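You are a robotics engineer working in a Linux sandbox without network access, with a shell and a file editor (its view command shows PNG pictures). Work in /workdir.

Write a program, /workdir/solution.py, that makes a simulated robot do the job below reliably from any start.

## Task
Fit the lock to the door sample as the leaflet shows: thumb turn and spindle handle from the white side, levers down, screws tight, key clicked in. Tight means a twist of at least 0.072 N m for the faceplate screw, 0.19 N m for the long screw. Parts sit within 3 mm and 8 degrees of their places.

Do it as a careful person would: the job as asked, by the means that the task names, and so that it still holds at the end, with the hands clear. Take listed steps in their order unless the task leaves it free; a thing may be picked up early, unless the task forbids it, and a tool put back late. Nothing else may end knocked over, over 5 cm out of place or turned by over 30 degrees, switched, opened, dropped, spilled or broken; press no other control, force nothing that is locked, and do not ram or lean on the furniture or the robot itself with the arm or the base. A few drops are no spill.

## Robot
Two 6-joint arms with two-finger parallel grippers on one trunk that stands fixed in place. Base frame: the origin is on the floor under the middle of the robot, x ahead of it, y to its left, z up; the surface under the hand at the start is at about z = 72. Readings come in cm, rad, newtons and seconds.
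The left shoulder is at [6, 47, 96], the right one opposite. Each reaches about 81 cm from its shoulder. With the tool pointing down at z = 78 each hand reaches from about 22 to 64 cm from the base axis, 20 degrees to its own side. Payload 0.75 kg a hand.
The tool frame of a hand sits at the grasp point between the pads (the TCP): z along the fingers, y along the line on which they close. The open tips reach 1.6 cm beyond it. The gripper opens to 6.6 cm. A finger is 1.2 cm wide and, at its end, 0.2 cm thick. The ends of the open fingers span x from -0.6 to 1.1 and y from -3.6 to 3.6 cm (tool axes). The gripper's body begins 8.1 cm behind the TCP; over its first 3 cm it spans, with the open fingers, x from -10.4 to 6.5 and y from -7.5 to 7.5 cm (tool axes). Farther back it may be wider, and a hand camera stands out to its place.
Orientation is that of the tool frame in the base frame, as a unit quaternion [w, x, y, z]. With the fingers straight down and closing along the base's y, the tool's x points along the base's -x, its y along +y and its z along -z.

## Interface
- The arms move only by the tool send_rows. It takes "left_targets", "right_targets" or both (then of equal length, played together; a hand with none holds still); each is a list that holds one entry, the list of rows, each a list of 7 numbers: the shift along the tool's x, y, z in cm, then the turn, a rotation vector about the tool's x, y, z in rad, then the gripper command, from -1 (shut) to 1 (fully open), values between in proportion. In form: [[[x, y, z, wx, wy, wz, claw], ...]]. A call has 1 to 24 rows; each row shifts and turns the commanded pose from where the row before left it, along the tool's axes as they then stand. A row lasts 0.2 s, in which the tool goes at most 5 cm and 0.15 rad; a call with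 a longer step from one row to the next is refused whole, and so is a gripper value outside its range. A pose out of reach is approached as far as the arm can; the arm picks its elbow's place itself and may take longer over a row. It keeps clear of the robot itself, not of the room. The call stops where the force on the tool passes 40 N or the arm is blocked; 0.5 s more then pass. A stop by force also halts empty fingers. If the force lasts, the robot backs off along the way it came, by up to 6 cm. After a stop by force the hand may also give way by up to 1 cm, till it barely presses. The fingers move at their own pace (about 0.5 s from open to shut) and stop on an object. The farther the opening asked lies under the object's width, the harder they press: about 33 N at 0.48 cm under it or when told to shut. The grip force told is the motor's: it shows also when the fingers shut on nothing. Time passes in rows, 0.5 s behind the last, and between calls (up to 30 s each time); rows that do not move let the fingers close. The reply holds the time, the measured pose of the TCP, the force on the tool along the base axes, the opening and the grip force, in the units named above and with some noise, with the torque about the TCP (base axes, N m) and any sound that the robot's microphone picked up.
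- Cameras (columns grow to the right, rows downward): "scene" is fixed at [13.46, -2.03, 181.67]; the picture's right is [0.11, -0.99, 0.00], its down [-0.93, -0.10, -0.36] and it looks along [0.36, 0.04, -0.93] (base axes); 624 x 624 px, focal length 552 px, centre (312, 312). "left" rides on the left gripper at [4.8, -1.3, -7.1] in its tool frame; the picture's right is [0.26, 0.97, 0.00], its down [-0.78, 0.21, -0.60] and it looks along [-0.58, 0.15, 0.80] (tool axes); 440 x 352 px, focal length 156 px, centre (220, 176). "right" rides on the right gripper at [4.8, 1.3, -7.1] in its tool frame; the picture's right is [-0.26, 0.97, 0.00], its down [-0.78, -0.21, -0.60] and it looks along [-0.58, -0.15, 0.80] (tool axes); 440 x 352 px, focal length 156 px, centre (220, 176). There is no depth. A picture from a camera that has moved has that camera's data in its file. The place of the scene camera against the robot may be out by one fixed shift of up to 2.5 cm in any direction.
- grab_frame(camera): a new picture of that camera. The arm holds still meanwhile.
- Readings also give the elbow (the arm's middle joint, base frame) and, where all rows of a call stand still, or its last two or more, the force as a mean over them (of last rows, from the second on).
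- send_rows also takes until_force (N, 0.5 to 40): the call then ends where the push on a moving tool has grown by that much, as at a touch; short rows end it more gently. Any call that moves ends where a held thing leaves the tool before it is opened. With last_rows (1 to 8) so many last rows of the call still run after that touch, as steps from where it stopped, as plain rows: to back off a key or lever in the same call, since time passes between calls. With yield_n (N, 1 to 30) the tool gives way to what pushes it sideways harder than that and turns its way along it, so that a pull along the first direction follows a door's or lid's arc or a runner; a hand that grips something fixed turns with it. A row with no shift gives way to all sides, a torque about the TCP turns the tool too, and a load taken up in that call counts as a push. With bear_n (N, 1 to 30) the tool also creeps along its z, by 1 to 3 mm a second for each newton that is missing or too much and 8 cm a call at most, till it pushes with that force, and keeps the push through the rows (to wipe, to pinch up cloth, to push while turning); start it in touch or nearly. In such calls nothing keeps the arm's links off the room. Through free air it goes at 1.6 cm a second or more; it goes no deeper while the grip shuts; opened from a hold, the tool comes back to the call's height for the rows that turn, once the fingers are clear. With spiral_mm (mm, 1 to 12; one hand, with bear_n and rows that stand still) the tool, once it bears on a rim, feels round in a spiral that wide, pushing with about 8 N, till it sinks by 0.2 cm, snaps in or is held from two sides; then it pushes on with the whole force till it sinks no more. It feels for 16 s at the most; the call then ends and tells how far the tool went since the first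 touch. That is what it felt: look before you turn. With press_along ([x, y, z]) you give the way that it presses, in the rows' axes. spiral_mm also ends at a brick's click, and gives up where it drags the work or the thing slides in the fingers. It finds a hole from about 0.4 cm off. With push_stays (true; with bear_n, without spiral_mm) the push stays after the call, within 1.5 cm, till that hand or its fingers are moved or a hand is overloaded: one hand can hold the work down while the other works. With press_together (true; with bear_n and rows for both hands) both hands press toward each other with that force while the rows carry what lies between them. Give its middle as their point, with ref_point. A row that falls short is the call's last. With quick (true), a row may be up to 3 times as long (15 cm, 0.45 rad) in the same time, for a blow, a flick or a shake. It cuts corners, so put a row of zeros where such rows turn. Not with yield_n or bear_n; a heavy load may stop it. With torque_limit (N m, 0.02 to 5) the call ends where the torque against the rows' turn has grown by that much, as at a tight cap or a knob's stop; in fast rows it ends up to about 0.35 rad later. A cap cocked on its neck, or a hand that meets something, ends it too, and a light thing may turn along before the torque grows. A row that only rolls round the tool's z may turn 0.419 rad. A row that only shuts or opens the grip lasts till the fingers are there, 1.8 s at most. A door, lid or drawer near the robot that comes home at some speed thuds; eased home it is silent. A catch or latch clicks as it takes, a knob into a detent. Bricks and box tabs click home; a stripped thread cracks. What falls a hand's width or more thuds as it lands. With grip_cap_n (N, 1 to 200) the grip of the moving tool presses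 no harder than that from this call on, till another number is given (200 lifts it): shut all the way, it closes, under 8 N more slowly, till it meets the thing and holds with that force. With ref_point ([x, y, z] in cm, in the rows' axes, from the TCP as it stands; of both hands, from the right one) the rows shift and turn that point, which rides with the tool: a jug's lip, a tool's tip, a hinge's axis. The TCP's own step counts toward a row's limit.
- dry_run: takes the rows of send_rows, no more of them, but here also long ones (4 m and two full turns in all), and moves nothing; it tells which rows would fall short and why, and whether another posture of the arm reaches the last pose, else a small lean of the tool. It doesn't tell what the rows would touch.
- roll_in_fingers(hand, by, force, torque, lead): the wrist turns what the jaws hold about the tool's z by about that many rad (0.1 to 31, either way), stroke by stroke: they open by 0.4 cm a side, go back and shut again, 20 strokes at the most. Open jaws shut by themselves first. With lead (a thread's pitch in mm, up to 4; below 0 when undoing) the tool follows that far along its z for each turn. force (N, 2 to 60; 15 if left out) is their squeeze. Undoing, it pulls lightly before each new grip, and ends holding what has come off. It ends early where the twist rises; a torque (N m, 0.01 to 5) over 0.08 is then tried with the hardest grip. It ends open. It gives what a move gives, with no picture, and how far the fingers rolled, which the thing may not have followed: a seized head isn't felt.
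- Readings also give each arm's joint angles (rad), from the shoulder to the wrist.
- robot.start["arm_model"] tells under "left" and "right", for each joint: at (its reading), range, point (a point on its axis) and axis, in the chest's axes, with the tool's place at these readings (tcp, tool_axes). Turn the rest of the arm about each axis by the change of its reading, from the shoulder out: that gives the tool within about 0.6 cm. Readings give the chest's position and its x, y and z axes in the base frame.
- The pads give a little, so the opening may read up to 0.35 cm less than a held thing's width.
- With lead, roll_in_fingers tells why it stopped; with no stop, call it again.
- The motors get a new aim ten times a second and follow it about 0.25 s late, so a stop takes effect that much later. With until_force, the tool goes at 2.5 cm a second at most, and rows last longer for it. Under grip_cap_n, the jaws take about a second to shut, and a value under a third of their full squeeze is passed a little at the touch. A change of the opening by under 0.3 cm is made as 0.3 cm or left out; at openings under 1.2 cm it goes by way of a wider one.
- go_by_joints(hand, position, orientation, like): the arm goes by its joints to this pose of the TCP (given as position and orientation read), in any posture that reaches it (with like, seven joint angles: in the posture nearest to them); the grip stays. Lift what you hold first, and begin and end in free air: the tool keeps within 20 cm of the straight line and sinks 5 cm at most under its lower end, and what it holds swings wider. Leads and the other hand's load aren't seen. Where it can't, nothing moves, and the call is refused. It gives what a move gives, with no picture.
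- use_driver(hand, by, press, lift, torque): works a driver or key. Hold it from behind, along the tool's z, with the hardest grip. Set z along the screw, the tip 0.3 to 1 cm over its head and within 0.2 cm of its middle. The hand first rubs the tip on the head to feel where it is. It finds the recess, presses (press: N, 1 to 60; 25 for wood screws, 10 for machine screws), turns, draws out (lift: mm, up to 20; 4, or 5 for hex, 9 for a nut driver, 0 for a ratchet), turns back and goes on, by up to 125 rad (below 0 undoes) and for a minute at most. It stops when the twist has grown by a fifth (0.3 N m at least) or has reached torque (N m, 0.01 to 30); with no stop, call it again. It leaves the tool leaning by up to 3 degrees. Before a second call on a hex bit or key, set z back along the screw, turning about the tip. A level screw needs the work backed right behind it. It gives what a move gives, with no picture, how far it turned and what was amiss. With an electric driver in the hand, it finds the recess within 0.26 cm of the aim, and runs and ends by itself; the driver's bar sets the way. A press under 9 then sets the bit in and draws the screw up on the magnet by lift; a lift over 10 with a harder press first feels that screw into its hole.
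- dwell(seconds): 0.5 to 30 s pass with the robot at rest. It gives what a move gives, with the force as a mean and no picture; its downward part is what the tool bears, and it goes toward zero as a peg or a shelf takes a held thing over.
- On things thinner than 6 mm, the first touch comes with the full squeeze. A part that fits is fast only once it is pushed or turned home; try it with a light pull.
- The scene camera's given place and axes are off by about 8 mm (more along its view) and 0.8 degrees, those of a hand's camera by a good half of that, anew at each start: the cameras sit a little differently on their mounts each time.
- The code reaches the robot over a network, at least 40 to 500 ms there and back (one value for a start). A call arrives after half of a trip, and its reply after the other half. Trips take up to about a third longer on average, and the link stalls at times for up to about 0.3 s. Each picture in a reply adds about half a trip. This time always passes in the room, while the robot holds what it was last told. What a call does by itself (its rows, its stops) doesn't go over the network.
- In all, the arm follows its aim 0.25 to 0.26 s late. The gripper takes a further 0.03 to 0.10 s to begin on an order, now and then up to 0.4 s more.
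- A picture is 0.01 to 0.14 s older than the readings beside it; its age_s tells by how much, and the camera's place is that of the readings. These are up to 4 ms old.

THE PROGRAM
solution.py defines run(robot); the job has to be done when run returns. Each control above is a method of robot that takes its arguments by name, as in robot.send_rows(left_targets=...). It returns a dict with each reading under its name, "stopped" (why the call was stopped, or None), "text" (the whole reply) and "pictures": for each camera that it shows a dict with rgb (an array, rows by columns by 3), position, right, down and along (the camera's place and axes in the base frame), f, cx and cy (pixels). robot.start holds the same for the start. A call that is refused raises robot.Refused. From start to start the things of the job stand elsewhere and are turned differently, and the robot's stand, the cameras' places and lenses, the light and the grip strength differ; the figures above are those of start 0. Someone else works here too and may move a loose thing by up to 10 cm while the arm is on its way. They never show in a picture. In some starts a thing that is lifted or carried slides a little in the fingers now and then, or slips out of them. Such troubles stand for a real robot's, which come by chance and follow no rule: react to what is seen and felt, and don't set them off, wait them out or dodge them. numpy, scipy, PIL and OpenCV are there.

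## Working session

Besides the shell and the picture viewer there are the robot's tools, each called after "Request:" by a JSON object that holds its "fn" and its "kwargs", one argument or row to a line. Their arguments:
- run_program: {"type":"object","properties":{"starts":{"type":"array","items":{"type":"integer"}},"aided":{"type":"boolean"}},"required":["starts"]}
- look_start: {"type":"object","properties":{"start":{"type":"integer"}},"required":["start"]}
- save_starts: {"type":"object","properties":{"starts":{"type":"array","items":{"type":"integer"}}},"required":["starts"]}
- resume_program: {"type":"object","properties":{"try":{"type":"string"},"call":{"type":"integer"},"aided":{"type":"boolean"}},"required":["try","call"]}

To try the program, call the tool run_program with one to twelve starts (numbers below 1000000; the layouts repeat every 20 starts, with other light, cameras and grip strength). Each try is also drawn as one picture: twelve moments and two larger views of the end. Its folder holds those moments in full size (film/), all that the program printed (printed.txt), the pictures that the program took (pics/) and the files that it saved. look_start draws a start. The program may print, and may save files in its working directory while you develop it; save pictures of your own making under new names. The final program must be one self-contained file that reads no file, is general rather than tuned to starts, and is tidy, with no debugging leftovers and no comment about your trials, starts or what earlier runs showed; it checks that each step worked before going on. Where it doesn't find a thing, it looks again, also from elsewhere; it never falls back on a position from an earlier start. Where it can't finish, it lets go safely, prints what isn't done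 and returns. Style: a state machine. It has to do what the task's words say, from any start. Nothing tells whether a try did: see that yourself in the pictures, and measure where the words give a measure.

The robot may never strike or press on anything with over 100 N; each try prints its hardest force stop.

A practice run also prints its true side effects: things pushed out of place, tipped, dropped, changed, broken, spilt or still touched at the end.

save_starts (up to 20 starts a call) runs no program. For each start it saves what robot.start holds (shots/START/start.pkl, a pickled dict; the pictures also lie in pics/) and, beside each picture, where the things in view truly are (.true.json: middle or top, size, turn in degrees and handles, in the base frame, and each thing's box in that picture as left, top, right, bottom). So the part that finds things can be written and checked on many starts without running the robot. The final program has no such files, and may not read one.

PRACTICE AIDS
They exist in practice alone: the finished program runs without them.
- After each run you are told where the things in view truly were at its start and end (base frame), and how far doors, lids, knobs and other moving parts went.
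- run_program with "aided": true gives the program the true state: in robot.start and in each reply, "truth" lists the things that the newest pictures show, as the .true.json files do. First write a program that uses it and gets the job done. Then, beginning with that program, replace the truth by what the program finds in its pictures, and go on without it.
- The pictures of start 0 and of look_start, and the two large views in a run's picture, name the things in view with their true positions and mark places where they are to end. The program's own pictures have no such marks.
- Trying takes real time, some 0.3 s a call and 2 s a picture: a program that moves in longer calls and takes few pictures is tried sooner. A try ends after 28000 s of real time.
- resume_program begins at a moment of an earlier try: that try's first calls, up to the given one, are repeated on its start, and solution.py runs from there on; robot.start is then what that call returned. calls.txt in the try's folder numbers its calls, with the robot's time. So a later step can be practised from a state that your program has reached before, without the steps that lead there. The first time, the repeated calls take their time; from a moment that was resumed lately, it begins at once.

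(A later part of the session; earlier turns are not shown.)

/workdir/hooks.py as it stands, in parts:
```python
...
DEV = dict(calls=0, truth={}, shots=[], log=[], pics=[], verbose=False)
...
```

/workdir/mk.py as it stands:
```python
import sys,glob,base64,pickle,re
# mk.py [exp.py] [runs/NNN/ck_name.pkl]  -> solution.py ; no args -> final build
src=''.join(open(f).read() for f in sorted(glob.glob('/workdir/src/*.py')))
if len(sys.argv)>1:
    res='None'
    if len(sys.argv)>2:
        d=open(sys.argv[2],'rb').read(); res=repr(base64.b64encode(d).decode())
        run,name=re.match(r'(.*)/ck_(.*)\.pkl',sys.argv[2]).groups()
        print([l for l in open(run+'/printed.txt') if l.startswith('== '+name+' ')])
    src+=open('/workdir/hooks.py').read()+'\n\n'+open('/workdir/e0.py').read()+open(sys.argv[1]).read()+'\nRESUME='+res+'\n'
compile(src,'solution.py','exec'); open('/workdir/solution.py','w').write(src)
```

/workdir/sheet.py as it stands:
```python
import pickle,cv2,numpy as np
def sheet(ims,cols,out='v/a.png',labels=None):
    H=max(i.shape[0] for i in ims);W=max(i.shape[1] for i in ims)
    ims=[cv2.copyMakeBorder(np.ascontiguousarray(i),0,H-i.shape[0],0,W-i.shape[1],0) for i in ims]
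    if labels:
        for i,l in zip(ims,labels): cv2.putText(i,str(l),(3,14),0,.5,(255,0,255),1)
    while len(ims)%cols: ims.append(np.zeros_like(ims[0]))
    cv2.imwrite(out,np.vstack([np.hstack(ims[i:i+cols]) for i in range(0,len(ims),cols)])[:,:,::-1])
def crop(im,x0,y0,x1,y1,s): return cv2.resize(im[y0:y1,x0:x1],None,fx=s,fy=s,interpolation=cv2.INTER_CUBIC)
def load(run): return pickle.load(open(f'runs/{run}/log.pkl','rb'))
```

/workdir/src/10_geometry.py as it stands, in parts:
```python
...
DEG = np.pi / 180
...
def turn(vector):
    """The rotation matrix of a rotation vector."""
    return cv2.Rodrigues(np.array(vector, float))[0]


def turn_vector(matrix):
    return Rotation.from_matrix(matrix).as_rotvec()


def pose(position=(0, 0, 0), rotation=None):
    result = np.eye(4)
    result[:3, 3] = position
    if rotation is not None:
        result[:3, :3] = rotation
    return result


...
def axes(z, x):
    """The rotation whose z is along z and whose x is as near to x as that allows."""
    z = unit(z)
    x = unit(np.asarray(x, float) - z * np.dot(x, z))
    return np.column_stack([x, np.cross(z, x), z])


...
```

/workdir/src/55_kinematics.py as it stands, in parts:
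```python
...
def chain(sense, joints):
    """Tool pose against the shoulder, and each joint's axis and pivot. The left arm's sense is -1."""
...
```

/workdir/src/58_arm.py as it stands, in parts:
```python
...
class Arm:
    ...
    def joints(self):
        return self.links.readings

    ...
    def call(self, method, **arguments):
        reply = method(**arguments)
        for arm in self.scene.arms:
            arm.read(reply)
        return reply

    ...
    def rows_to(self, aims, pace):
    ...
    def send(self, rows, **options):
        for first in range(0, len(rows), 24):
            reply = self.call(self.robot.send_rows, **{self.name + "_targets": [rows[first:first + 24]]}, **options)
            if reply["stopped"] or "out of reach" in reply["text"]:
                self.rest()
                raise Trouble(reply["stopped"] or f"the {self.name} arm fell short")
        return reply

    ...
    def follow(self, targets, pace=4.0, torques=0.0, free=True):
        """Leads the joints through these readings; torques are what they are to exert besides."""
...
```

Request:
{"fn": "resume_program", "kwargs": {
  "try": "015_start0",
  "call": 32
}}

```text
start 0: the program ran to its end; ended at 79 s after 24 calls; force stops 0; side effects: wj case is still touched; picture: runs/016_start0/film.png
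truly, at the start (base frame, cm): mortise lock middle [51.9, 18.2, 77.5], turned -72.0 degrees; lock cylinder middle [58.0, 41.4, 74.5], turned -154.0 degrees; spindle handle middle [43.4, 37.2, 72.9], turned 12.0 degrees; socket handle middle [35.9, -19.5, 72.9], turned 26.0 degrees; door key middle [68.4, -18.6, 74.4], turned -98.0 degrees; door sample middle [52.0, 0.0, 81.2], turned -90.0 degrees; lock holder middle [51.9, 18.2, 74.0], turned -72.0 degrees; screw stand middle [49.0, -37.5, 74.2], turned -57.0 degrees; electric cross screwdriver middle [68.3, -35.5, 87.9], turned -77.0 degrees
truly, at the end (base frame, cm): mortise lock middle [51.9, -0.1, 96.0], turned -90.0 degrees; lock cylinder middle [58.0, 41.4, 74.5], turned -154.0 degrees; spindle handle middle [43.4, 37.2, 72.9], turned 12.0 degrees; socket handle middle [35.9, -19.5, 72.9], turned 26.0 degrees; door key middle [68.4, -18.6, 74.4], turned -98.0 degrees; door sample middle [52.0, 0.0, 81.2], turned -90.0 degrees; lock holder middle [51.6, 18.6, 74.0], turned -72.0 degrees; key rest middle [68.3, -18.7, 73.0], turned -98.0 degrees; electric cross screwdriver middle [68.3, -35.5, 87.9], turned -77.0 degrees; way bar (green end pushed in: it drives in; red: o middle [67.8, -35.6, 82.8], slid to 0.5 (shut -0.5, open 0.5); screw stand middle [49.0, -37.5, 74.2], turned -57.0 degrees; tool block middle [68.4, -35.5, 75.5], turned -77.0 degrees; leaflet middle [80.3, 26.9, 85.3], turned -96.0 degrees
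truly, parts that move: way bar (green end pushed in: it drives in; red: o slides from -5 (shut) to 5 (open) mm: 5 at the start, 5 to 5 on the way, 5 at the end
5 -11.4   0.0   0.0   9.7 | got   0.1  -0.1  -8.3   0.1   0.2   7.9 | lag   0.6 -36.2 -14.3   7.2  -5.9  -2.8
   c41 want   0.0  -6.3  -3.0   0.0   0.0   0.0 | got  -0.0   0.1  -3.6   0.1  -1.1  -1.2 | lag   0.7 -41.1 -12.9   7.2  -4.7  -5.8
   c42 want   0.0  -7.0   2.0   0.0   0.0   0.0 | got   0.0  -2.1   3.4  -0.2   0.2  -1.8 | lag   0.7 -44.1   1.0   7.5  -3.8  -4.4
   c43 want   0.0  -6.2   0.0   0.0   0.0   0.0 | got   0.1  -2.9   0.3  -0.0   0.4  -1.6 | lag   0.6 -45.3  -6.3   7.3  -4.0  -3.9
   c44 want   0.0  -1.4  -3.1   0.0   0.0   5.6 | got  -0.4  -0.7 -10.6   1.3   3.2   6.2 | lag   1.1 -44.5  -6.0   6.0  -6.8  -3.3
   c45 want   0.0   1.4   4.1   0.0   0.0   0.0 | got   0.2   1.0  -4.4  -1.6   3.7   2.7 | lag   0.4 -15.1  13.2   6.7 -10.4  -7.6
False 11 [-0.08 0.10 -0.35 | -0.2 -0.2 0.1]
[  0.69 -29.69   9.08   6.92  -9.06  -5.73] [ 1.63 14.48  4.62  3.15  2.58  1.89]
  fit2 c46 r door sup 0.86 ext 531 [0.02 0.02 0.01 | -0.0 0.0 0.0] chi 1.0
  fit3 c46 r lock sup 0.89 ext 113 [-0.00 0.01 -0.01 | -0.1 -0.0 -0.0] chi 0.4
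   c47 want  -0.4  -4.6  61.6  27.3 -39.9 -53.8 | got  -0.3   0.0  61.1  24.2 -35.6 -54.7 | lag  -1.0 -48.8  14.2  13.1 -16.0  -6.7
   c48 want   0.0  -1.6  -6.1   0.0   0.0   6.0 | got  -0.1  -3.0   2.1   0.3  -2.2   3.2 | lag   0.4 -47.9  -3.4   8.0  -9.0  -0.8
   c49 want   0.0   0.0  -5.1   0.0   0.0   0.0 | got   0.0  -0.0  -9.1   1.7   1.9   2.3 | lag   0.3 -32.9   1.1   6.5 -11.2  -7.2
   c50 want   0.0   1.4   1.7   0.0   0.0   0.0 | got  -0.2   0.6   5.2  -1.4  -6.8  -4.5 | lag   0.5 -16.5   1.0   7.8  -4.1  -1.2
   c51 want   0.0   0.0  -3.4   0.0   6.7   4.9 | got   0.2  -0.2   0.5  -1.9   1.7   6.2 | lag   0.2 -31.4  -4.9   9.8  -1.5  -4.3
   c52 want   0.0   2.0  -7.0   0.0   7.0   0.0 | got  -0.2  -0.4  -6.8   2.2   8.1  -3.9 | lag   0.5 -12.9  -4.8   6.9  -5.6  -0.8
   c53 want   0.0   2.9   0.0   0.0   0.0   0.0 | got   0.1   0.1  -0.2   1.3  -0.3   2.2 | lag   0.2  -9.7  -1.9   6.6  -6.5  -5.9
   c54 want   0.0   0.0   5.4   0.0  -4.8   0.0 | got  -0.3   0.2  -1.3  -3.7  -3.8   2.8 | lag   0.6 -27.8   7.2  10.7  -9.7  -7.1
   c55 want   0.0   2.6   0.0   0.0   4.3   0.0 | got   0.5   0.1   4.7  -1.8  -2.5  -1.0 | lag  -0.2  -7.5   0.1  10.3   1.6  -4.0
   c56 want   1.5   0.0   1.4   0.0   0.0   0.0 | got   2.5  -0.0   0.0  -3.6   0.1   6.6 | lag   1.1 -25.4   3.4  12.9  -3.8 -11.2
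True 10 [0.01 0.06 0.04 | -0.4 -0.2 -0.2]
[  0.07 -25.4    2.9   10.54  -3.75  -5.82] [ 1.71 18.14  0.84  1.08  1.35  0.52]
cpu 2
```

```bash
cd /workdir && cat runs/016_start0/printed.txt | head -20
```

```text
[0.56 0.73 0.87 0.91 1.1  1.87] [ -1.24  -7.99 -11.75   2.73  -1.49  -3.8 ] [0.93 6.9  7.17 4.23 5.61 3.35]
  fit0 c34 r door sup 0.86 ext 532 [0.13 -0.09 0.07 | -0.1 0.1 -0.2] chi 1.7
  fit1 c34 r lock sup 0.90 ext 105 [0.07 -0.00 -0.07 | -0.0 -0.0 -0.1] chi 1.0
   c35 want   2.4  -5.7  34.8  30.1 -26.6 -43.9 | got  -0.0   0.4  15.0  17.1 -16.9 -33.1 | lag   2.1 -20.9  15.2  20.0 -16.8 -17.9
   c36 want   4.2   0.0   2.7   0.0   0.0   5.3 | got   2.3   0.1  13.9   2.2  -2.8   1.5 | lag   2.8 -12.0   1.8   6.6  -3.7   0.3
   c37 want   1.8   0.0  -7.5   0.0   0.0   0.0 | got  -0.2   0.0 -21.8  -3.1   6.6   5.1 | lag   3.4 -12.0  -3.7   9.2  -9.4 -11.7
   c38 want   1.8   3.3   5.5   0.0   0.0   0.0 | got   1.0   9.0   4.2   1.1  -1.2   3.2 | lag   2.9  -7.7  11.0   7.8  -6.5 -12.0
   c39 want   0.0  -5.9   2.0   0.0   0.0   0.0 | got  -0.1   0.2  14.1   0.3  -0.4  -9.6 | lag   0.8 -29.7  -1.5   7.1  -5.4  -0.6
   c40 want   0.0  -6.5 -11.4   0.0   0.0   9.7 | got   0.1  -0.1  -8.3   0.1   0.2   7.9 | lag   0.6 -36.2 -14.3   7.2  -5.9  -2.8
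   c41 want   0.0  -6.3  -3.0   0.0   0.0   0.0 | got  -0.0   0.1  -3.6   0.1  -1.1  -1.2 | lag   0.7 -41.1 -12.9   7.2  -4.7  -5.8
   c42 want   0.0  -7.0   2.0   0.0   0.0   0.0 | got   0.0  -2.1   3.4  -0.2   0.2  -1.8 | lag   0.7 -44.1   1.0   7.5  -3.8  -4.4
   c43 want   0.0  -6.2   0.0   0.0   0.0   0.0 | got   0.1  -2.9   0.3  -0.0   0.4  -1.6 | lag   0.6 -45.3  -6.3   7.3  -4.0  -3.9
   c44 want   0.0  -1.4  -3.1   0.0   0.0   5.6 | got  -0.4  -0.7 -10.6   1.3   3.2   6.2 | lag   1.1 -44.5  -6.0   6.0  -6.8  -3.3
   c45 want   0.0   1.4   4.1   0.0   0.0   0.0 | got   0.2   1.0  -4.4  -1.6   3.7   2.7 | lag   0.4 -15.1  13.2   6.7 -10.4  -7.6
False 11 [-0.08 0.10 -0.35 | -0.2 -0.2 0.1]
[  0.69 -29.69   9.08   6.92  -9.06  -5.73] [ 1.63 14.48  4.62  3.15  2.58  1.89]
  fit2 c46 r door sup 0.86 ext 531 [0.02 0.02 0.01 | -0.0 0.0 0.0] chi 1.0
  fit3 c46 r lock sup 0.89 ext 113 [-0.00 0.01 -0.01 | -0.1 -0.0 -0.0] chi 0.4
   c47 want  -0.4  -4.6  61.6  27.3 -39.9 -53.8 | got  -0.3   0.0  61.1  24.2 -35.6 -54.7 | lag  -1.0 -48.8  14.2  13.1 -16.0  -6.7
   c48 want   0.0  -1.6  -6.1   0.0   0.0   6.0 | got  -0.1  -3.0   2.1   0.3  -2.2   3.2 | lag   0.4 -47.9  -3.4   8.0  -9.0  -0.8
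```

```bash
cd /workdir && cat > e4.py <<'EOF'
def develop(job):
    arm = job.left
    q0 = np.array([.56, .5, .87, .91, 1.1, 1.87])
    arm.follow([q0 - [0, 0, 0, 0, 0, .1], q0])
    f = lambda v: ' '.join('%6.1f' % x for x in v * 1e3)
    def gbj(aim):
        arm.aim = aim; arm.command = arm.shoulder @ chain(arm.sense, aim)[0]
        x, y, z, w = Rotation.from_matrix(arm.command[:3, :3]).as_quat().tolist()
        return arm.call(arm.robot.go_by_joints, hand=arm.name, position=arm.command[:3, 3].tolist(), orientation=[w, x, y, z], like=np.insert(aim, 2, 0).tolist())
    a0 = arm.aim.copy()
    for k in range(16):
        arm.send(arm.rows_to([a0 + np.array([0, 0, 0, 0, 0, .002 * k])], 4)); print('rows', f(arm.joints - a0), DEV['clock'])
    for k in range(16, 32):
        r = gbj(a0 + np.array([0, 0, 0, 0, 0, .002 * k])); print('gbj ', f(arm.joints - a0), DEV['clock'])
    print(r['text']); print({k: v for k, v in r.items() if k not in ('text', 'pictures')})
EOF
python3 mk.py e4.py
```

```text
(no output)
```

Request:
{"fn": "run_program", "kwargs": {
  "starts": [0],
  "aided": true
}}

```text
start 0: the program ran to its end; ended at 30 s after 33 calls; force stops 0; side effects: none; picture: runs/017_start0/film.png
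truly, at the start (base frame, cm): mortise lock middle [51.9, 18.2, 77.5], turned -72.0 degrees; lock cylinder middle [58.0, 41.4, 74.5], turned -154.0 degrees; spindle handle middle [43.4, 37.2, 72.9], turned 12.0 degrees; socket handle middle [35.9, -19.5, 72.9], turned 26.0 degrees; door key middle [68.4, -18.6, 74.4], turned -98.0 degrees; door sample middle [52.0, 0.0, 81.2], turned -90.0 degrees; lock holder middle [51.9, 18.2, 74.0], turned -72.0 degrees; screw stand middle [49.0, -37.5, 74.2], turned -57.0 degrees; electric cross screwdriver middle [68.3, -35.5, 87.9], turned -77.0 degrees
truly, at the end (base frame, cm): mortise lock middle [51.9, 18.2, 77.5], turned -72.0 degrees; lock cylinder middle [58.0, 41.4, 74.5], turned -154.0 degrees; spindle handle middle [43.4, 37.2, 72.9], turned 12.0 degrees; socket handle middle [35.9, -19.5, 72.9], turned 26.0 degrees; door key middle [68.4, -18.6, 74.4], turned -98.0 degrees; door sample middle [52.0, 0.0, 81.2], turned -90.0 degrees; screw stand middle [49.0, -37.5, 74.2], turned -57.0 degrees; electric cross screwdriver middle [68.3, -35.5, 87.9], turned -77.0 degrees; lock holder middle [51.9, 18.2, 74.0], turned -72.0 degrees
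6]
left_elbow: [22.9, 36.5, 119.3]
right_position: [32.54, -13.52, 104.72]
right_orientation: [-0.006, -0.003, 1.0, -0.004]
right_contact_force: [2.8, 3.2, 3.0]
right_ft_torque: [-0.17, 0.07, -0.02]
right_grip_width: 6.6
right_grip_force: 0.1
right_joint angles: [0.899, 0.243, 0.0, 1.295, 0.003, 1.618, 0.892]
right_elbow: [14.1, -36.79, 123.69]
chest position: [-0.0, -0.01, 96.01]
chest axes: [[1.0, 0.0, 0.0], [0.0, 1.0, 0.0], [0.0, 0.0, 1.0]]
{'stopped': None, 'clock': 29.7, 'left_position': [49.84, 3.21, 116.23], 'left_orientation': [-0.317, -0.587, 0.616, -0.419], 'left_contact_force': [-2.1, 2.0, 0.2], 'left_ft_torque': [-0.02, 0.06, -0.08], 'left_grip_width': 6.6, 'left_grip_force': 0.1, 'left_joint angles': [0.557, 0.511, 0.0, 0.862, 0.908, 1.098, 1.936], 'left_elbow': [22.9, 36.5, 119.3], 'right_position': [32.54, -13.52, 104.72], 'right_orientation': [-0.006, -0.003, 1.0, -0.004], 'right_contact_force': [2.8, 3.2, 3.0], 'right_ft_torque': [-0.17, 0.07, -0.02], 'right_grip_width': 6.6, 'right_grip_force': 0.1, 'right_joint angles': [0.899, 0.243, 0.0, 1.295, 0.003, 1.618, 0.892], 'right_elbow': [14.1, -36.79, 123.69], 'chest position': [-0.0, -0.01, 96.01], 'chest axes': [[1.0, 0.0, 0.0], [0.0, 1.0, 0.0], [0.0, 0.0, 1.0]], 'truth': [{'name': 'mortise lock', 'centre': [51.9, 18.2, 77.5], 'size': [2.2, 23.0, 9.5], 'yaw': -72.0, 'tilt': 0, 'foot_top_z': [72.8, 82.3]}, {'name': 'lock cylinder', 'centre': [58.0, 41.4, 74.5], 'size': [2.5, 4.0, 9.0], 'yaw': -154.0, 'tilt': 90, 'foot_top_z': [73.2, 75.8]}, {'name': 'spindle handle', 'centre': [43.4, 37.2, 72.9], 'size': [11.8, 1.9, 13.2], 'yaw': 12.0, 'tilt': 90, 'foot_top_z': [72.0, 73.9]}, {'name': 'socket handle', 'centre': [35.9, -19.5, 72.9], 'size': [11.8, 1.9, 5.6], 'yaw': 26.0, 'tilt': 90, 'foot_top_z': [72.0, 73.9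]}, {'name': 'door key', 'centre': [68.4, -18.6, 74.4], 'size': [0.8, 2.5, 5.5], 'yaw': -98.0, 'tilt': 90, 'foot_top_z': [74.0, 74.8]}, {'name': 'door sample', 'centre': [52.0, 0.0, 81.2], 'size': [17.0, 29.0, 18.5], 'yaw': -90.0, 'tilt': 0, 'foot_top_z': [72.0, 90.5]}, {'name': 'screw stand', 'centre': [49.0, -37.5, 74.2], 'size': [12.0, 4.0, 4.5], 'yaw': -57.0, 'tilt': 0, 'foot_top_z': [72.0, 76.5]}, {'name': 'electric cross screwdriver', 'centre': [68.3, -35.5, 87.9], 'size': [4.2, 4.2, 13.4], 'yaw': -77.0, 'tilt': 0, 'foot_top_z': [81.2, 94.6]}, {'name': 'lock holder', 'centre': [51.9, 18.2, 74.0], 'size': [6.0, 10.0, 4.0], 'yaw': -72.0, 'tilt': 0, 'foot_top_z': [72.0, 76.0]}]}
cpu 1
```

```bash
cd /workdir && head -36 runs/017_start0/printed.txt
```

```text
  fit0 c0 l fingers sup 0.91 ext 261 [-0.29 -0.17 -0.33 | 0.4 0.2 -0.0] chi 1.5
  fit1 c0 r fingers sup 0.88 ext 258 [-0.41 0.68 0.10 | 0.2 0.3 0.0] chi 2.1
rows   -1.8   -6.6   10.0    1.7    1.5   -7.1 5.3
rows   -1.8   -6.6   10.0    1.7    1.5   -7.1 6.1
rows   -1.8   -6.6   10.0    1.7    1.5   -7.1 6.9
rows   -1.6   -2.4    1.4    0.8    1.1   10.5 7.8
rows   -1.6   -2.5    1.4    0.4    1.1    8.6 8.6
rows   -1.6   -2.5    1.4    0.4    1.1    8.6 9.3
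rows   -1.6   -2.4    1.3    0.5    1.1   11.9 10.1
rows   -1.6   -2.4    1.3    0.5    1.1   11.9 10.9
rows   -1.6   -2.4    1.3    0.5    1.1   11.9 11.7
rows   -1.6   -2.4    1.3    0.5    1.1   11.9 12.5
rows   -1.7   -2.0    0.6    1.4    4.1   19.4 13.2
rows   -1.6   -0.2   -0.0    1.7    6.0   19.7 14.0
rows   -1.6   -0.2   -0.0    1.7    6.0   19.7 14.8
rows   -1.6   -0.2   -0.0    1.7    6.0   19.7 15.6
rows   -1.7   -0.1   -0.1    0.3    5.1   28.4 16.4
rows   -1.7   -0.1   -0.1    0.3    5.1   28.4 17.1
gbj    -1.7   10.2    0.6   -3.3    4.2   31.6 17.9
gbj    -1.7   10.7    0.5   -5.0    4.3   33.5 18.7
gbj    -1.7   10.7    0.5   -5.0    4.3   33.5 19.5
gbj    -1.8   11.3   -0.7    0.1    5.3   33.0 20.3
gbj    -1.8   11.3   -0.7    0.1    5.3   33.0 21.1
gbj    -1.8   11.3   -0.7    0.1    5.3   33.0 21.8
gbj    -1.3   10.7    2.9   -4.7    2.9   43.7 22.6
gbj    -1.2   10.9    2.7   -4.7    2.7   43.8 23.4
gbj    -1.2   10.9    2.7   -4.7    2.7   43.8 24.2
gbj    -1.2   10.9    2.7   -4.7    2.7   43.8 24.9
gbj    -1.2   10.9    2.7   -4.7    2.7   43.8 25.7
gbj    -1.3   10.8    3.0   -1.1    2.7   47.6 26.5
gbj    -1.3   10.8    3.0   -1.1    2.7   47.6 27.4
gbj    -1.3   10.8    3.0   -1.1    2.7   47.6 28.1
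gbj    -1.3   10.9    5.7   -6.0    2.6   61.4 28.9
gbj    -1.4   10.9    5.9   -6.2    2.5   63.4 29.7
clock: 29.7
left_position: [49.84, 3.21, 116.23]
```

```bash
cd /workdir && sed -n '1,3p;18,22p' runs/017_start0/calls.txt | cut -c1-400; cat dev.py | head -30
```

```text
1 4.6 s send_rows
2 5.3 s send_rows
3 6.1 s send_rows
18 17.9 s go_by_joints
19 18.7 s go_by_joints
20 19.5 s go_by_joints
21 20.3 s go_by_joints
22 21.1 s go_by_joints
import glob,pickle,time,sys,os
for f in sorted(glob.glob('/workdir/src/[1-5]*.py')): exec(compile(open(f).read(),f,'exec'))
np.set_printoptions(precision=3, suppress=True, linewidth=170)
from sheet import *
def campose(p):
    R=np.column_stack([p['right'],p['down'],p['along']]); u,_,vt=np.linalg.svd(R); return pose(p['position'],u@vt)
def overlay(pic,items,s=3,box=None,pad=12):
    S=[Sighting(pic,sh,T) for sh,T in items]
    px=np.vstack([x.pixels for x in S]+[np.zeros((0,2))])
    H,W=pic.free.shape
    if box is None: box=(0,0,W,H) if len(px)==0 else (max(0,int(px[:,0].min())-pad),max(0,int(px[:,1].min())-pad),min(W,int(px[:,0].max())+pad),min(H,int(px[:,1].max())+pad))
    if s>20: s=s/max(box[2]-box[0],box[3]-box[1])
    im=crop(pic.rgb.astype(np.uint8),*box,s)
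    for x in S:
        if len(x.pixels)==0: continue
        o,c=x.measure(2)
        for (u,v),oo,cc in zip(x.pixels,o,c):
            cv2.circle(im,(int(((u-box[0]+.5)*s-.5)*8),int(((v-box[1]+.5)*s-.5)*8)),8,(0,255,0) if abs(oo)<.8 and cc>.4 else (255,0,255),-1,cv2.LINE_AA,3)
    return im
def bundle(build,P,names,obs,iters=6,sig=.15,poses=True):
    """obs: list of dict(pic,pose,cov,[args]); fits params and poses"""
    P=dict(P); P0=dict(P)
    for it in range(iters):
        n=len(names); A=np.eye(n)/sig**2; b=np.array([(P0[k]-P[k])/sig**2 for k in names]); keep=[]; cache={}
        reach=[4,3,3,2][min(it,3)]
        for o in obs:
            a=o.get('args',())
            if a not in cache: cache[a]=(build(P,*a),[build({**P,k:P[k]+1e-4},*a) for k in names])
            sh,alt=cache[a]; T=o['pose']; S=Sighting(o['pic'],sh,T,o.get('solids',()))
            if len(S.index)<10: continue
```

```bash
cd /workdir && cat > e4.py <<'EOF'
def develop(job):
    arm = job.left
    def gbj(T):
        x, y, z, w = Rotation.from_matrix(T[:3, :3]).as_quat().tolist()
        return arm.call(arm.robot.go_by_joints, hand=arm.name, position=T[:3, 3].tolist(), orientation=[w, x, y, z])
    for R0 in (axes(-Z, -X), axes(-Z, -X) @ turn(Z * .7), axes([1, 0, 0], Z) @ turn(Z * .0), axes([.5, -.6, -.6], Z)):
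        T = pose((48, 25, 104), R0); gbj(T @ pose((0, 0, 0), turn(-Z * .05))); gbj(T); out = []
        for k in range(70):
            arm.call(arm.robot.send_rows, left_targets=[[[0, 0, 0, 0, 0, .001, 1]]]); out.append(arm.joints.copy())
        out = np.array(out); DEV['log'].append((T, out))
        d = np.diff(out, axis=0) * 1e3
        print([(k + 2, d[k].round().astype(int).tolist()) for k in range(len(d)) if np.abs(d[k]).max() > 1.3])
EOF
python3 mk.py e4.py
```

```text
(no output)
```

Request:
{"fn": "run_program", "kwargs": {
  "starts": [0]
}}

```text
start 0: the program ran to its end; ended at 233 s after 288 calls; force stops 0; side effects: none; picture: runs/018_start0/film.png
truly, at the start (base frame, cm): mortise lock middle [51.9, 18.2, 77.5], turned -72.0 degrees; lock cylinder middle [58.0, 41.4, 74.5], turned -154.0 degrees; spindle handle middle [43.4, 37.2, 72.9], turned 12.0 degrees; socket handle middle [35.9, -19.5, 72.9], turned 26.0 degrees; door key middle [68.4, -18.6, 74.4], turned -98.0 degrees; door sample middle [52.0, 0.0, 81.2], turned -90.0 degrees; lock holder middle [51.9, 18.2, 74.0], turned -72.0 degrees; screw stand middle [49.0, -37.5, 74.2], turned -57.0 degrees; electric cross screwdriver middle [68.3, -35.5, 87.9], turned -77.0 degrees
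truly, at the end (base frame, cm): mortise lock middle [51.9, 18.2, 77.5], turned -72.0 degrees; lock cylinder middle [58.0, 41.4, 74.5], turned -154.0 degrees; spindle handle middle [43.4, 37.2, 72.9], turned 12.0 degrees; socket handle middle [35.9, -19.5, 72.9], turned 26.0 degrees; door key middle [68.4, -18.6, 74.4], turned -98.0 degrees; lock holder middle [51.9, 18.2, 74.0], turned -72.0 degrees; door sample middle [52.0, 0.0, 81.2], turned -90.0 degrees; cylinder rest middle [58.5, 40.4, 73.0], turned -87.0 degrees; leaflet middle [80.3, 26.9, 85.3], turned -96.0 degrees; screw stand middle [49.0, -37.5, 74.2], turned -57.0 degrees; electric cross screwdriver middle [68.3, -35.5, 87.9], turned -77.0 degrees
  fit0 c0 l fingers sup 0.91 ext 261 [-0.29 -0.17 -0.33 | 0.4 0.2 -0.0] chi 1.5
  fit1 c0 r fingers sup 0.88 ext 258 [-0.41 0.68 0.10 | 0.2 0.3 0.0] chi 2.1
[(6, [0, 0, 0, 2, 0, -7]), (10, [0, 0, 0, -1, 0, -2]), (15, [0, 0, 0, 0, 0, -3]), (17, [0, 0, 0, 0, 0, -3]), (23, [1, 0, 1, 2, -6, -6]), (26, [0, 0, -1, 1, 8, -6]), (31, [0, 0, 0, -2, 0, -6]), (38, [0, 0, 0, -1, 0, -3]), (43, [0, 0, 0, 0, 0, -2]), (44, [0, 0, 0, 0, 0, -5]), (48, [0, 0, 0, 2, -3, -5]), (52, [0, 0, 0, 0, 0, -5]), (58, [0, 0, 0, -1, 0, -4]), (64, [0, 0, 0, 0, 0, -5]), (68, [0, 0, 0, -1, -1, -4])]
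[(2, [0, 0, 0, -1, 0, -5]), (10, [0, 0, 0, 3, -3, -5]), (12, [0, 0, 0, -1, 0, -6]), (19, [0, 0, 0, -1, 0, -3]), (23, [0, 0, 0, 0, 3, -7]), (26, [0, 0, 0, -1, 0, -5]), (32, [0, 0, 0, 3, -3, -6]), (37, [0, 0, 0, -2, 0, -3]), (44, [0, 0, 0, 0, 3, -5]), (46, [0, 0, 0, -1, 0, -6]), (51, [0, 0, 0, 1, -3, -7]), (52, [0, 0, 0, 1, -2, -1]), (57, [0, 0, 0, 0, 3, -6]), (64, [0, 0, 0, -2, 0, -4])]
[(7, [0, 0, 0, 0, 0, -4]), (8, [1, 0, 0, 3, 0, -7]), (10, [0, 0, 2, -10, 0, 0]), (11, [0, 0, 0, 2, 0, 1]), (15, [0, 0, 0, 3, 0, -10]), (24, [0, 0, 0, 2, 0, -11]), (33, [0, 0, 0, -1, -4, -2]), (41, [0, 0, 0, 2, 0, -19]), (42, [0, 1, 0, 2, 0, 0]), (51, [-1, -2, 1, -5, 5, -5]), (59, [0, 0, 0, 3, 0, -9]), (66, [0, 0, 0, 2, 0, -10])]
[(7, [0, 0, 0, 0, 0, -13]), (11, [0, 0, 0, 1, 0, -4]), (13, [0, 0, 0, 1, 0, -4]), (16, [0, 0, 0, 2, 0, -5]), (20, [0, 0, 0, 2, 0, -5]), (24, [0, 0, 0, 3, 0, -7]), (26, [0, 0, 0, -12, 0, 7]), (34, [-2, -1, -1, 7, 6, -17]), (38, [0, 0, -1, 4, 0, -7]), (39, [0, 0, 0, 1, 0, 0]), (44, [0, 1, 0, -11, 0, 0]), (49, [0, 0, 0, 0, 0, -2]), (50, [0, 0, 0, 2, 0, -2]), (52, [0, 0, 0, 2, 0, -3]), (56, [0, 0, 0, 5, 0, -7]), (57, [-1, 0, 0, -9, 1, 1]), (70, [1, 1, 0, 3, -7, -10])]
cpu 2
```

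```bash
cd /workdir && cat > t_q.py <<'EOF'
from dev import *
L=pickle.load(open('runs/018_start0/log.pkl','rb'))
sh=pose((6,47,96))
def hyp():
    yield 'none', lambda R:R
    for qn in (.005,.01,.02):
        rq=lambda v,qn=qn: np.round(np.array(v)/qn)*qn
        yield 'rotvec%g'%qn, lambda R,rq=rq: turn(rq(turn_vector(R)))
        yield 'quat%g'%qn, lambda R,rq=rq: Rotation.from_quat(rq(Rotation.from_matrix(R).as_quat())).as_matrix()
        for s in ('xyz','ZYX','XYZ','ZYZ','ZXY','YXZ'):
            yield s+'%g'%qn, lambda R,rq=rq,s=s: Rotation.from_euler(s,rq(Rotation.from_matrix(R).as_euler(s))).as_matrix()
        yield 'zx%g'%qn, lambda R,rq=rq: axes(rq(R[:,2]),rq(R[:,0]))
        yield 'zy%g'%qn, lambda R,rq=rq: axes(rq(R[:,2]),np.cross(rq(R[:,1]),rq(R[:,2])))
import warnings; warnings.simplefilter('ignore')
res=[]
for name,h in hyp():
    r=[]
    for T,out in L:
        e=[]
        for k,q in enumerate(out):
            R=h(T[:3,:3]@turn(Z*.001*(k+1))); Rm=chain(-1,q)[0][:3,:3]
            e.append(turn_vector(R.T@Rm))
        e=np.array(e)[8:]; r.append(e.std(0)*1e3)
    res.append((np.sum(np.square(r)),name,np.array(r).ravel()))
for a,n,r in sorted(res,key=lambda x:x[0])[:8]: print('%-12s'%n,r.round(1))
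T,out=L[0]
print(np.array([turn_vector(T[:3,:3].T@chain(-1,q)[0][:3,:3]) for q in out]).T*1e3)
EOF
python3 t_q.py
```

```text
none         [1.2 1.5 2.1 1.  1.9 2.8 1.8 1.5 3.6 2.  2.  2.7]
ZYZ0.005     [1.2 1.5 2.3 1.  1.9 3.2 1.8 1.5 3.7 2.  2.  3. ]
YXZ0.005     [1.2 1.5 2.3 1.  1.9 3.2 1.8 1.5 3.7 2.  2.  3. ]
zx0.005      [1.2 1.5 2.3 1.  1.9 2.9 1.8 1.5 4.  2.  2.  3.1]
zy0.005      [1.2 1.5 2.3 1.  1.9 2.9 1.8 1.5 4.  2.  2.  3.2]
ZXY0.005     [1.2 1.5 2.3 1.  1.9 3.2 1.8 1.5 4.  2.5 2.1 3.1]
XYZ0.005     [1.8 1.5 2.7 1.4 2.  3.3 1.8 1.5 3.7 2.  2.  3.1]
xyz0.005     [1.9 1.5 2.7 1.7 1.9 3.3 1.8 1.5 3.9 2.6 2.3 2.6]
[[-12.137 -12.137 -12.137 -12.356 -12.444 -10.4   -10.4   -10.4   -10.4   -10.607 -10.586 -10.586 -10.586 -11.635 -11.419 -11.419 -11.558 -11.558 -11.558 -11.558
  -11.558 -11.558  -7.154  -7.154  -7.154  -8.958  -8.958  -9.062  -9.062  -9.062 -10.323 -10.323 -10.323 -10.323 -10.323 -10.323 -10.323 -11.412 -11.306 -11.306
  -11.306 -11.306 -11.397 -11.332 -11.956 -11.956 -11.956  -8.587  -8.587  -8.587  -8.587  -8.879  -8.985  -8.985  -8.985  -8.985  -8.985 -10.292 -10.292 -10.292
  -10.292 -10.292 -10.292 -10.337 -10.337 -10.337 -10.337 -11.019 -11.019 -11.019]
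 [ 17.581  17.581  17.581  18.522  18.752  19.782  19.782  19.782  19.782  19.054  19.134  19.134  19.134  18.591  18.574  18.574  18.649  18.649  18.649  18.649
   18.649  18.649  14.426  14.426  14.426  20.688  20.688  20.635  20.635  20.635  19.736  19.736  19.736  19.736  19.736  19.736  19.736  19.335  19.245  19.245
   19.245  19.245  19.344  19.25   19.077  19.077  19.077  17.313  17.313  17.313  17.313  17.174  17.265  17.265  17.265  17.265  17.265  16.771  16.771  16.771
   16.771  16.771  16.771  16.766  16.766  16.766  16.766  15.997  15.997  15.997]
 [ -2.923  -2.923  -2.923  -3.03   -2.973   4.624   4.624   4.624   4.624   6.56    6.668   6.668   6.668   6.92    9.363   9.363  12.605  12.605  12.605  12.605
   12.605  12.605  19.203  19.203  19.203  25.096  25.096  25.793  25.793  25.793  31.828  31.828  31.828  31.828  31.828  31.828  31.828  34.624  34.732  34.732
   34.732  34.732  36.625  41.113  41.915  41.915  41.915  47.445  47.445  47.445  47.445  51.994  51.885  51.885  51.885  51.885  51.885  56.076  56.076  56.076
   56.076  56.076  56.076  60.455  60.455  60.455  60.455  63.463  63.463  63.463]]
```

```bash
cd /workdir && cat > t_q.py <<'EOF'
from dev import *
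import warnings; warnings.simplefilter('ignore')
L=pickle.load(open('runs/018_start0/log.pkl','rb'))
G=Rotation.create_group('O').as_matrix()
def reps(qn):
    rq=lambda v: np.round(np.array(v)/qn)*qn
    yield 'rotvec', lambda R: Rotation.from_rotvec(rq(R.as_rotvec()))
    yield 'quat', lambda R: Rotation.from_quat(rq(R.as_quat()))
    for s in ('xyz','XYZ','ZYZ','ZXY','YXZ','YZX','XZY','XYX','YXY'):
        yield s, lambda R,s=s: Rotation.from_euler(s,rq(R.as_euler(s)))
    yield 'mat', lambda R: Rotation.from_matrix(rq(R.as_matrix()))
    yield '6d', lambda R: Rotation.from_matrix(np.array([axes(m[:,2],m[:,0]) for m in rq(R.as_matrix())]))
D=[]
for T,out in L:
    Rc=np.array([T[:3,:3]@turn(Z*.001*(k+1)) for k in range(len(out))]); Rm=chain(-1,out)[0][:,:3,:3]
    e=Rotation.from_matrix(np.swapaxes(Rc,1,2)@Rm).as_rotvec()[8:]; D.append((Rc,e-e.mean(0)))
res=[]
for qn in (.004,.005,.1*DEG*5,.01,DEG,.02):
  for name,h in reps(qn):
    for gi,g in enumerate(G):
        cs=[]
        for Rc,e in D:
            Rq=h(Rotation.from_matrix(Rc@g)).as_matrix()@g.T
            p=Rotation.from_matrix(np.swapaxes(Rc,1,2)@Rq).as_rotvec()[8:]; p=p-p.mean(0)
            cs.append((p*e).sum()/np.sqrt((p*p).sum()*(e*e).sum()+1e-18))
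        res.append((np.mean(cs),name,qn,gi,np.round(cs,2)))
for r in sorted(res,key=lambda x:-x[0])[:8]: print(r)
EOF
python3 t_q.py
```

```text
(np.float64(0.19645525008669693), 'xyz', 0.02, 2, array([0.1 , 0.19, 0.36, 0.13]))
(np.float64(0.19106157016830166), 'quat', 0.02, 23, array([-0.12, -0.1 ,  0.49,  0.49]))
(np.float64(0.19106157016830164), 'quat', 0.02, 14, array([-0.12, -0.1 ,  0.49,  0.49]))
(np.float64(0.19106157016830153), 'quat', 0.02, 15, array([-0.12, -0.1 ,  0.49,  0.49]))
(np.float64(0.19106157016830153), 'quat', 0.02, 22, array([-0.12, -0.1 ,  0.49,  0.49]))
(np.float64(0.18917365320588672), 'xyz', 0.02, 1, array([0.13, 0.15, 0.36, 0.11]))
(np.float64(0.1731342325887665), 'xyz', 0.02, 18, array([0.14, 0.15, 0.35, 0.05]))
(np.float64(0.1708113243422925), 'quat', 0.02, 12, array([ 0.29,  0.04,  0.49, -0.13]))
```

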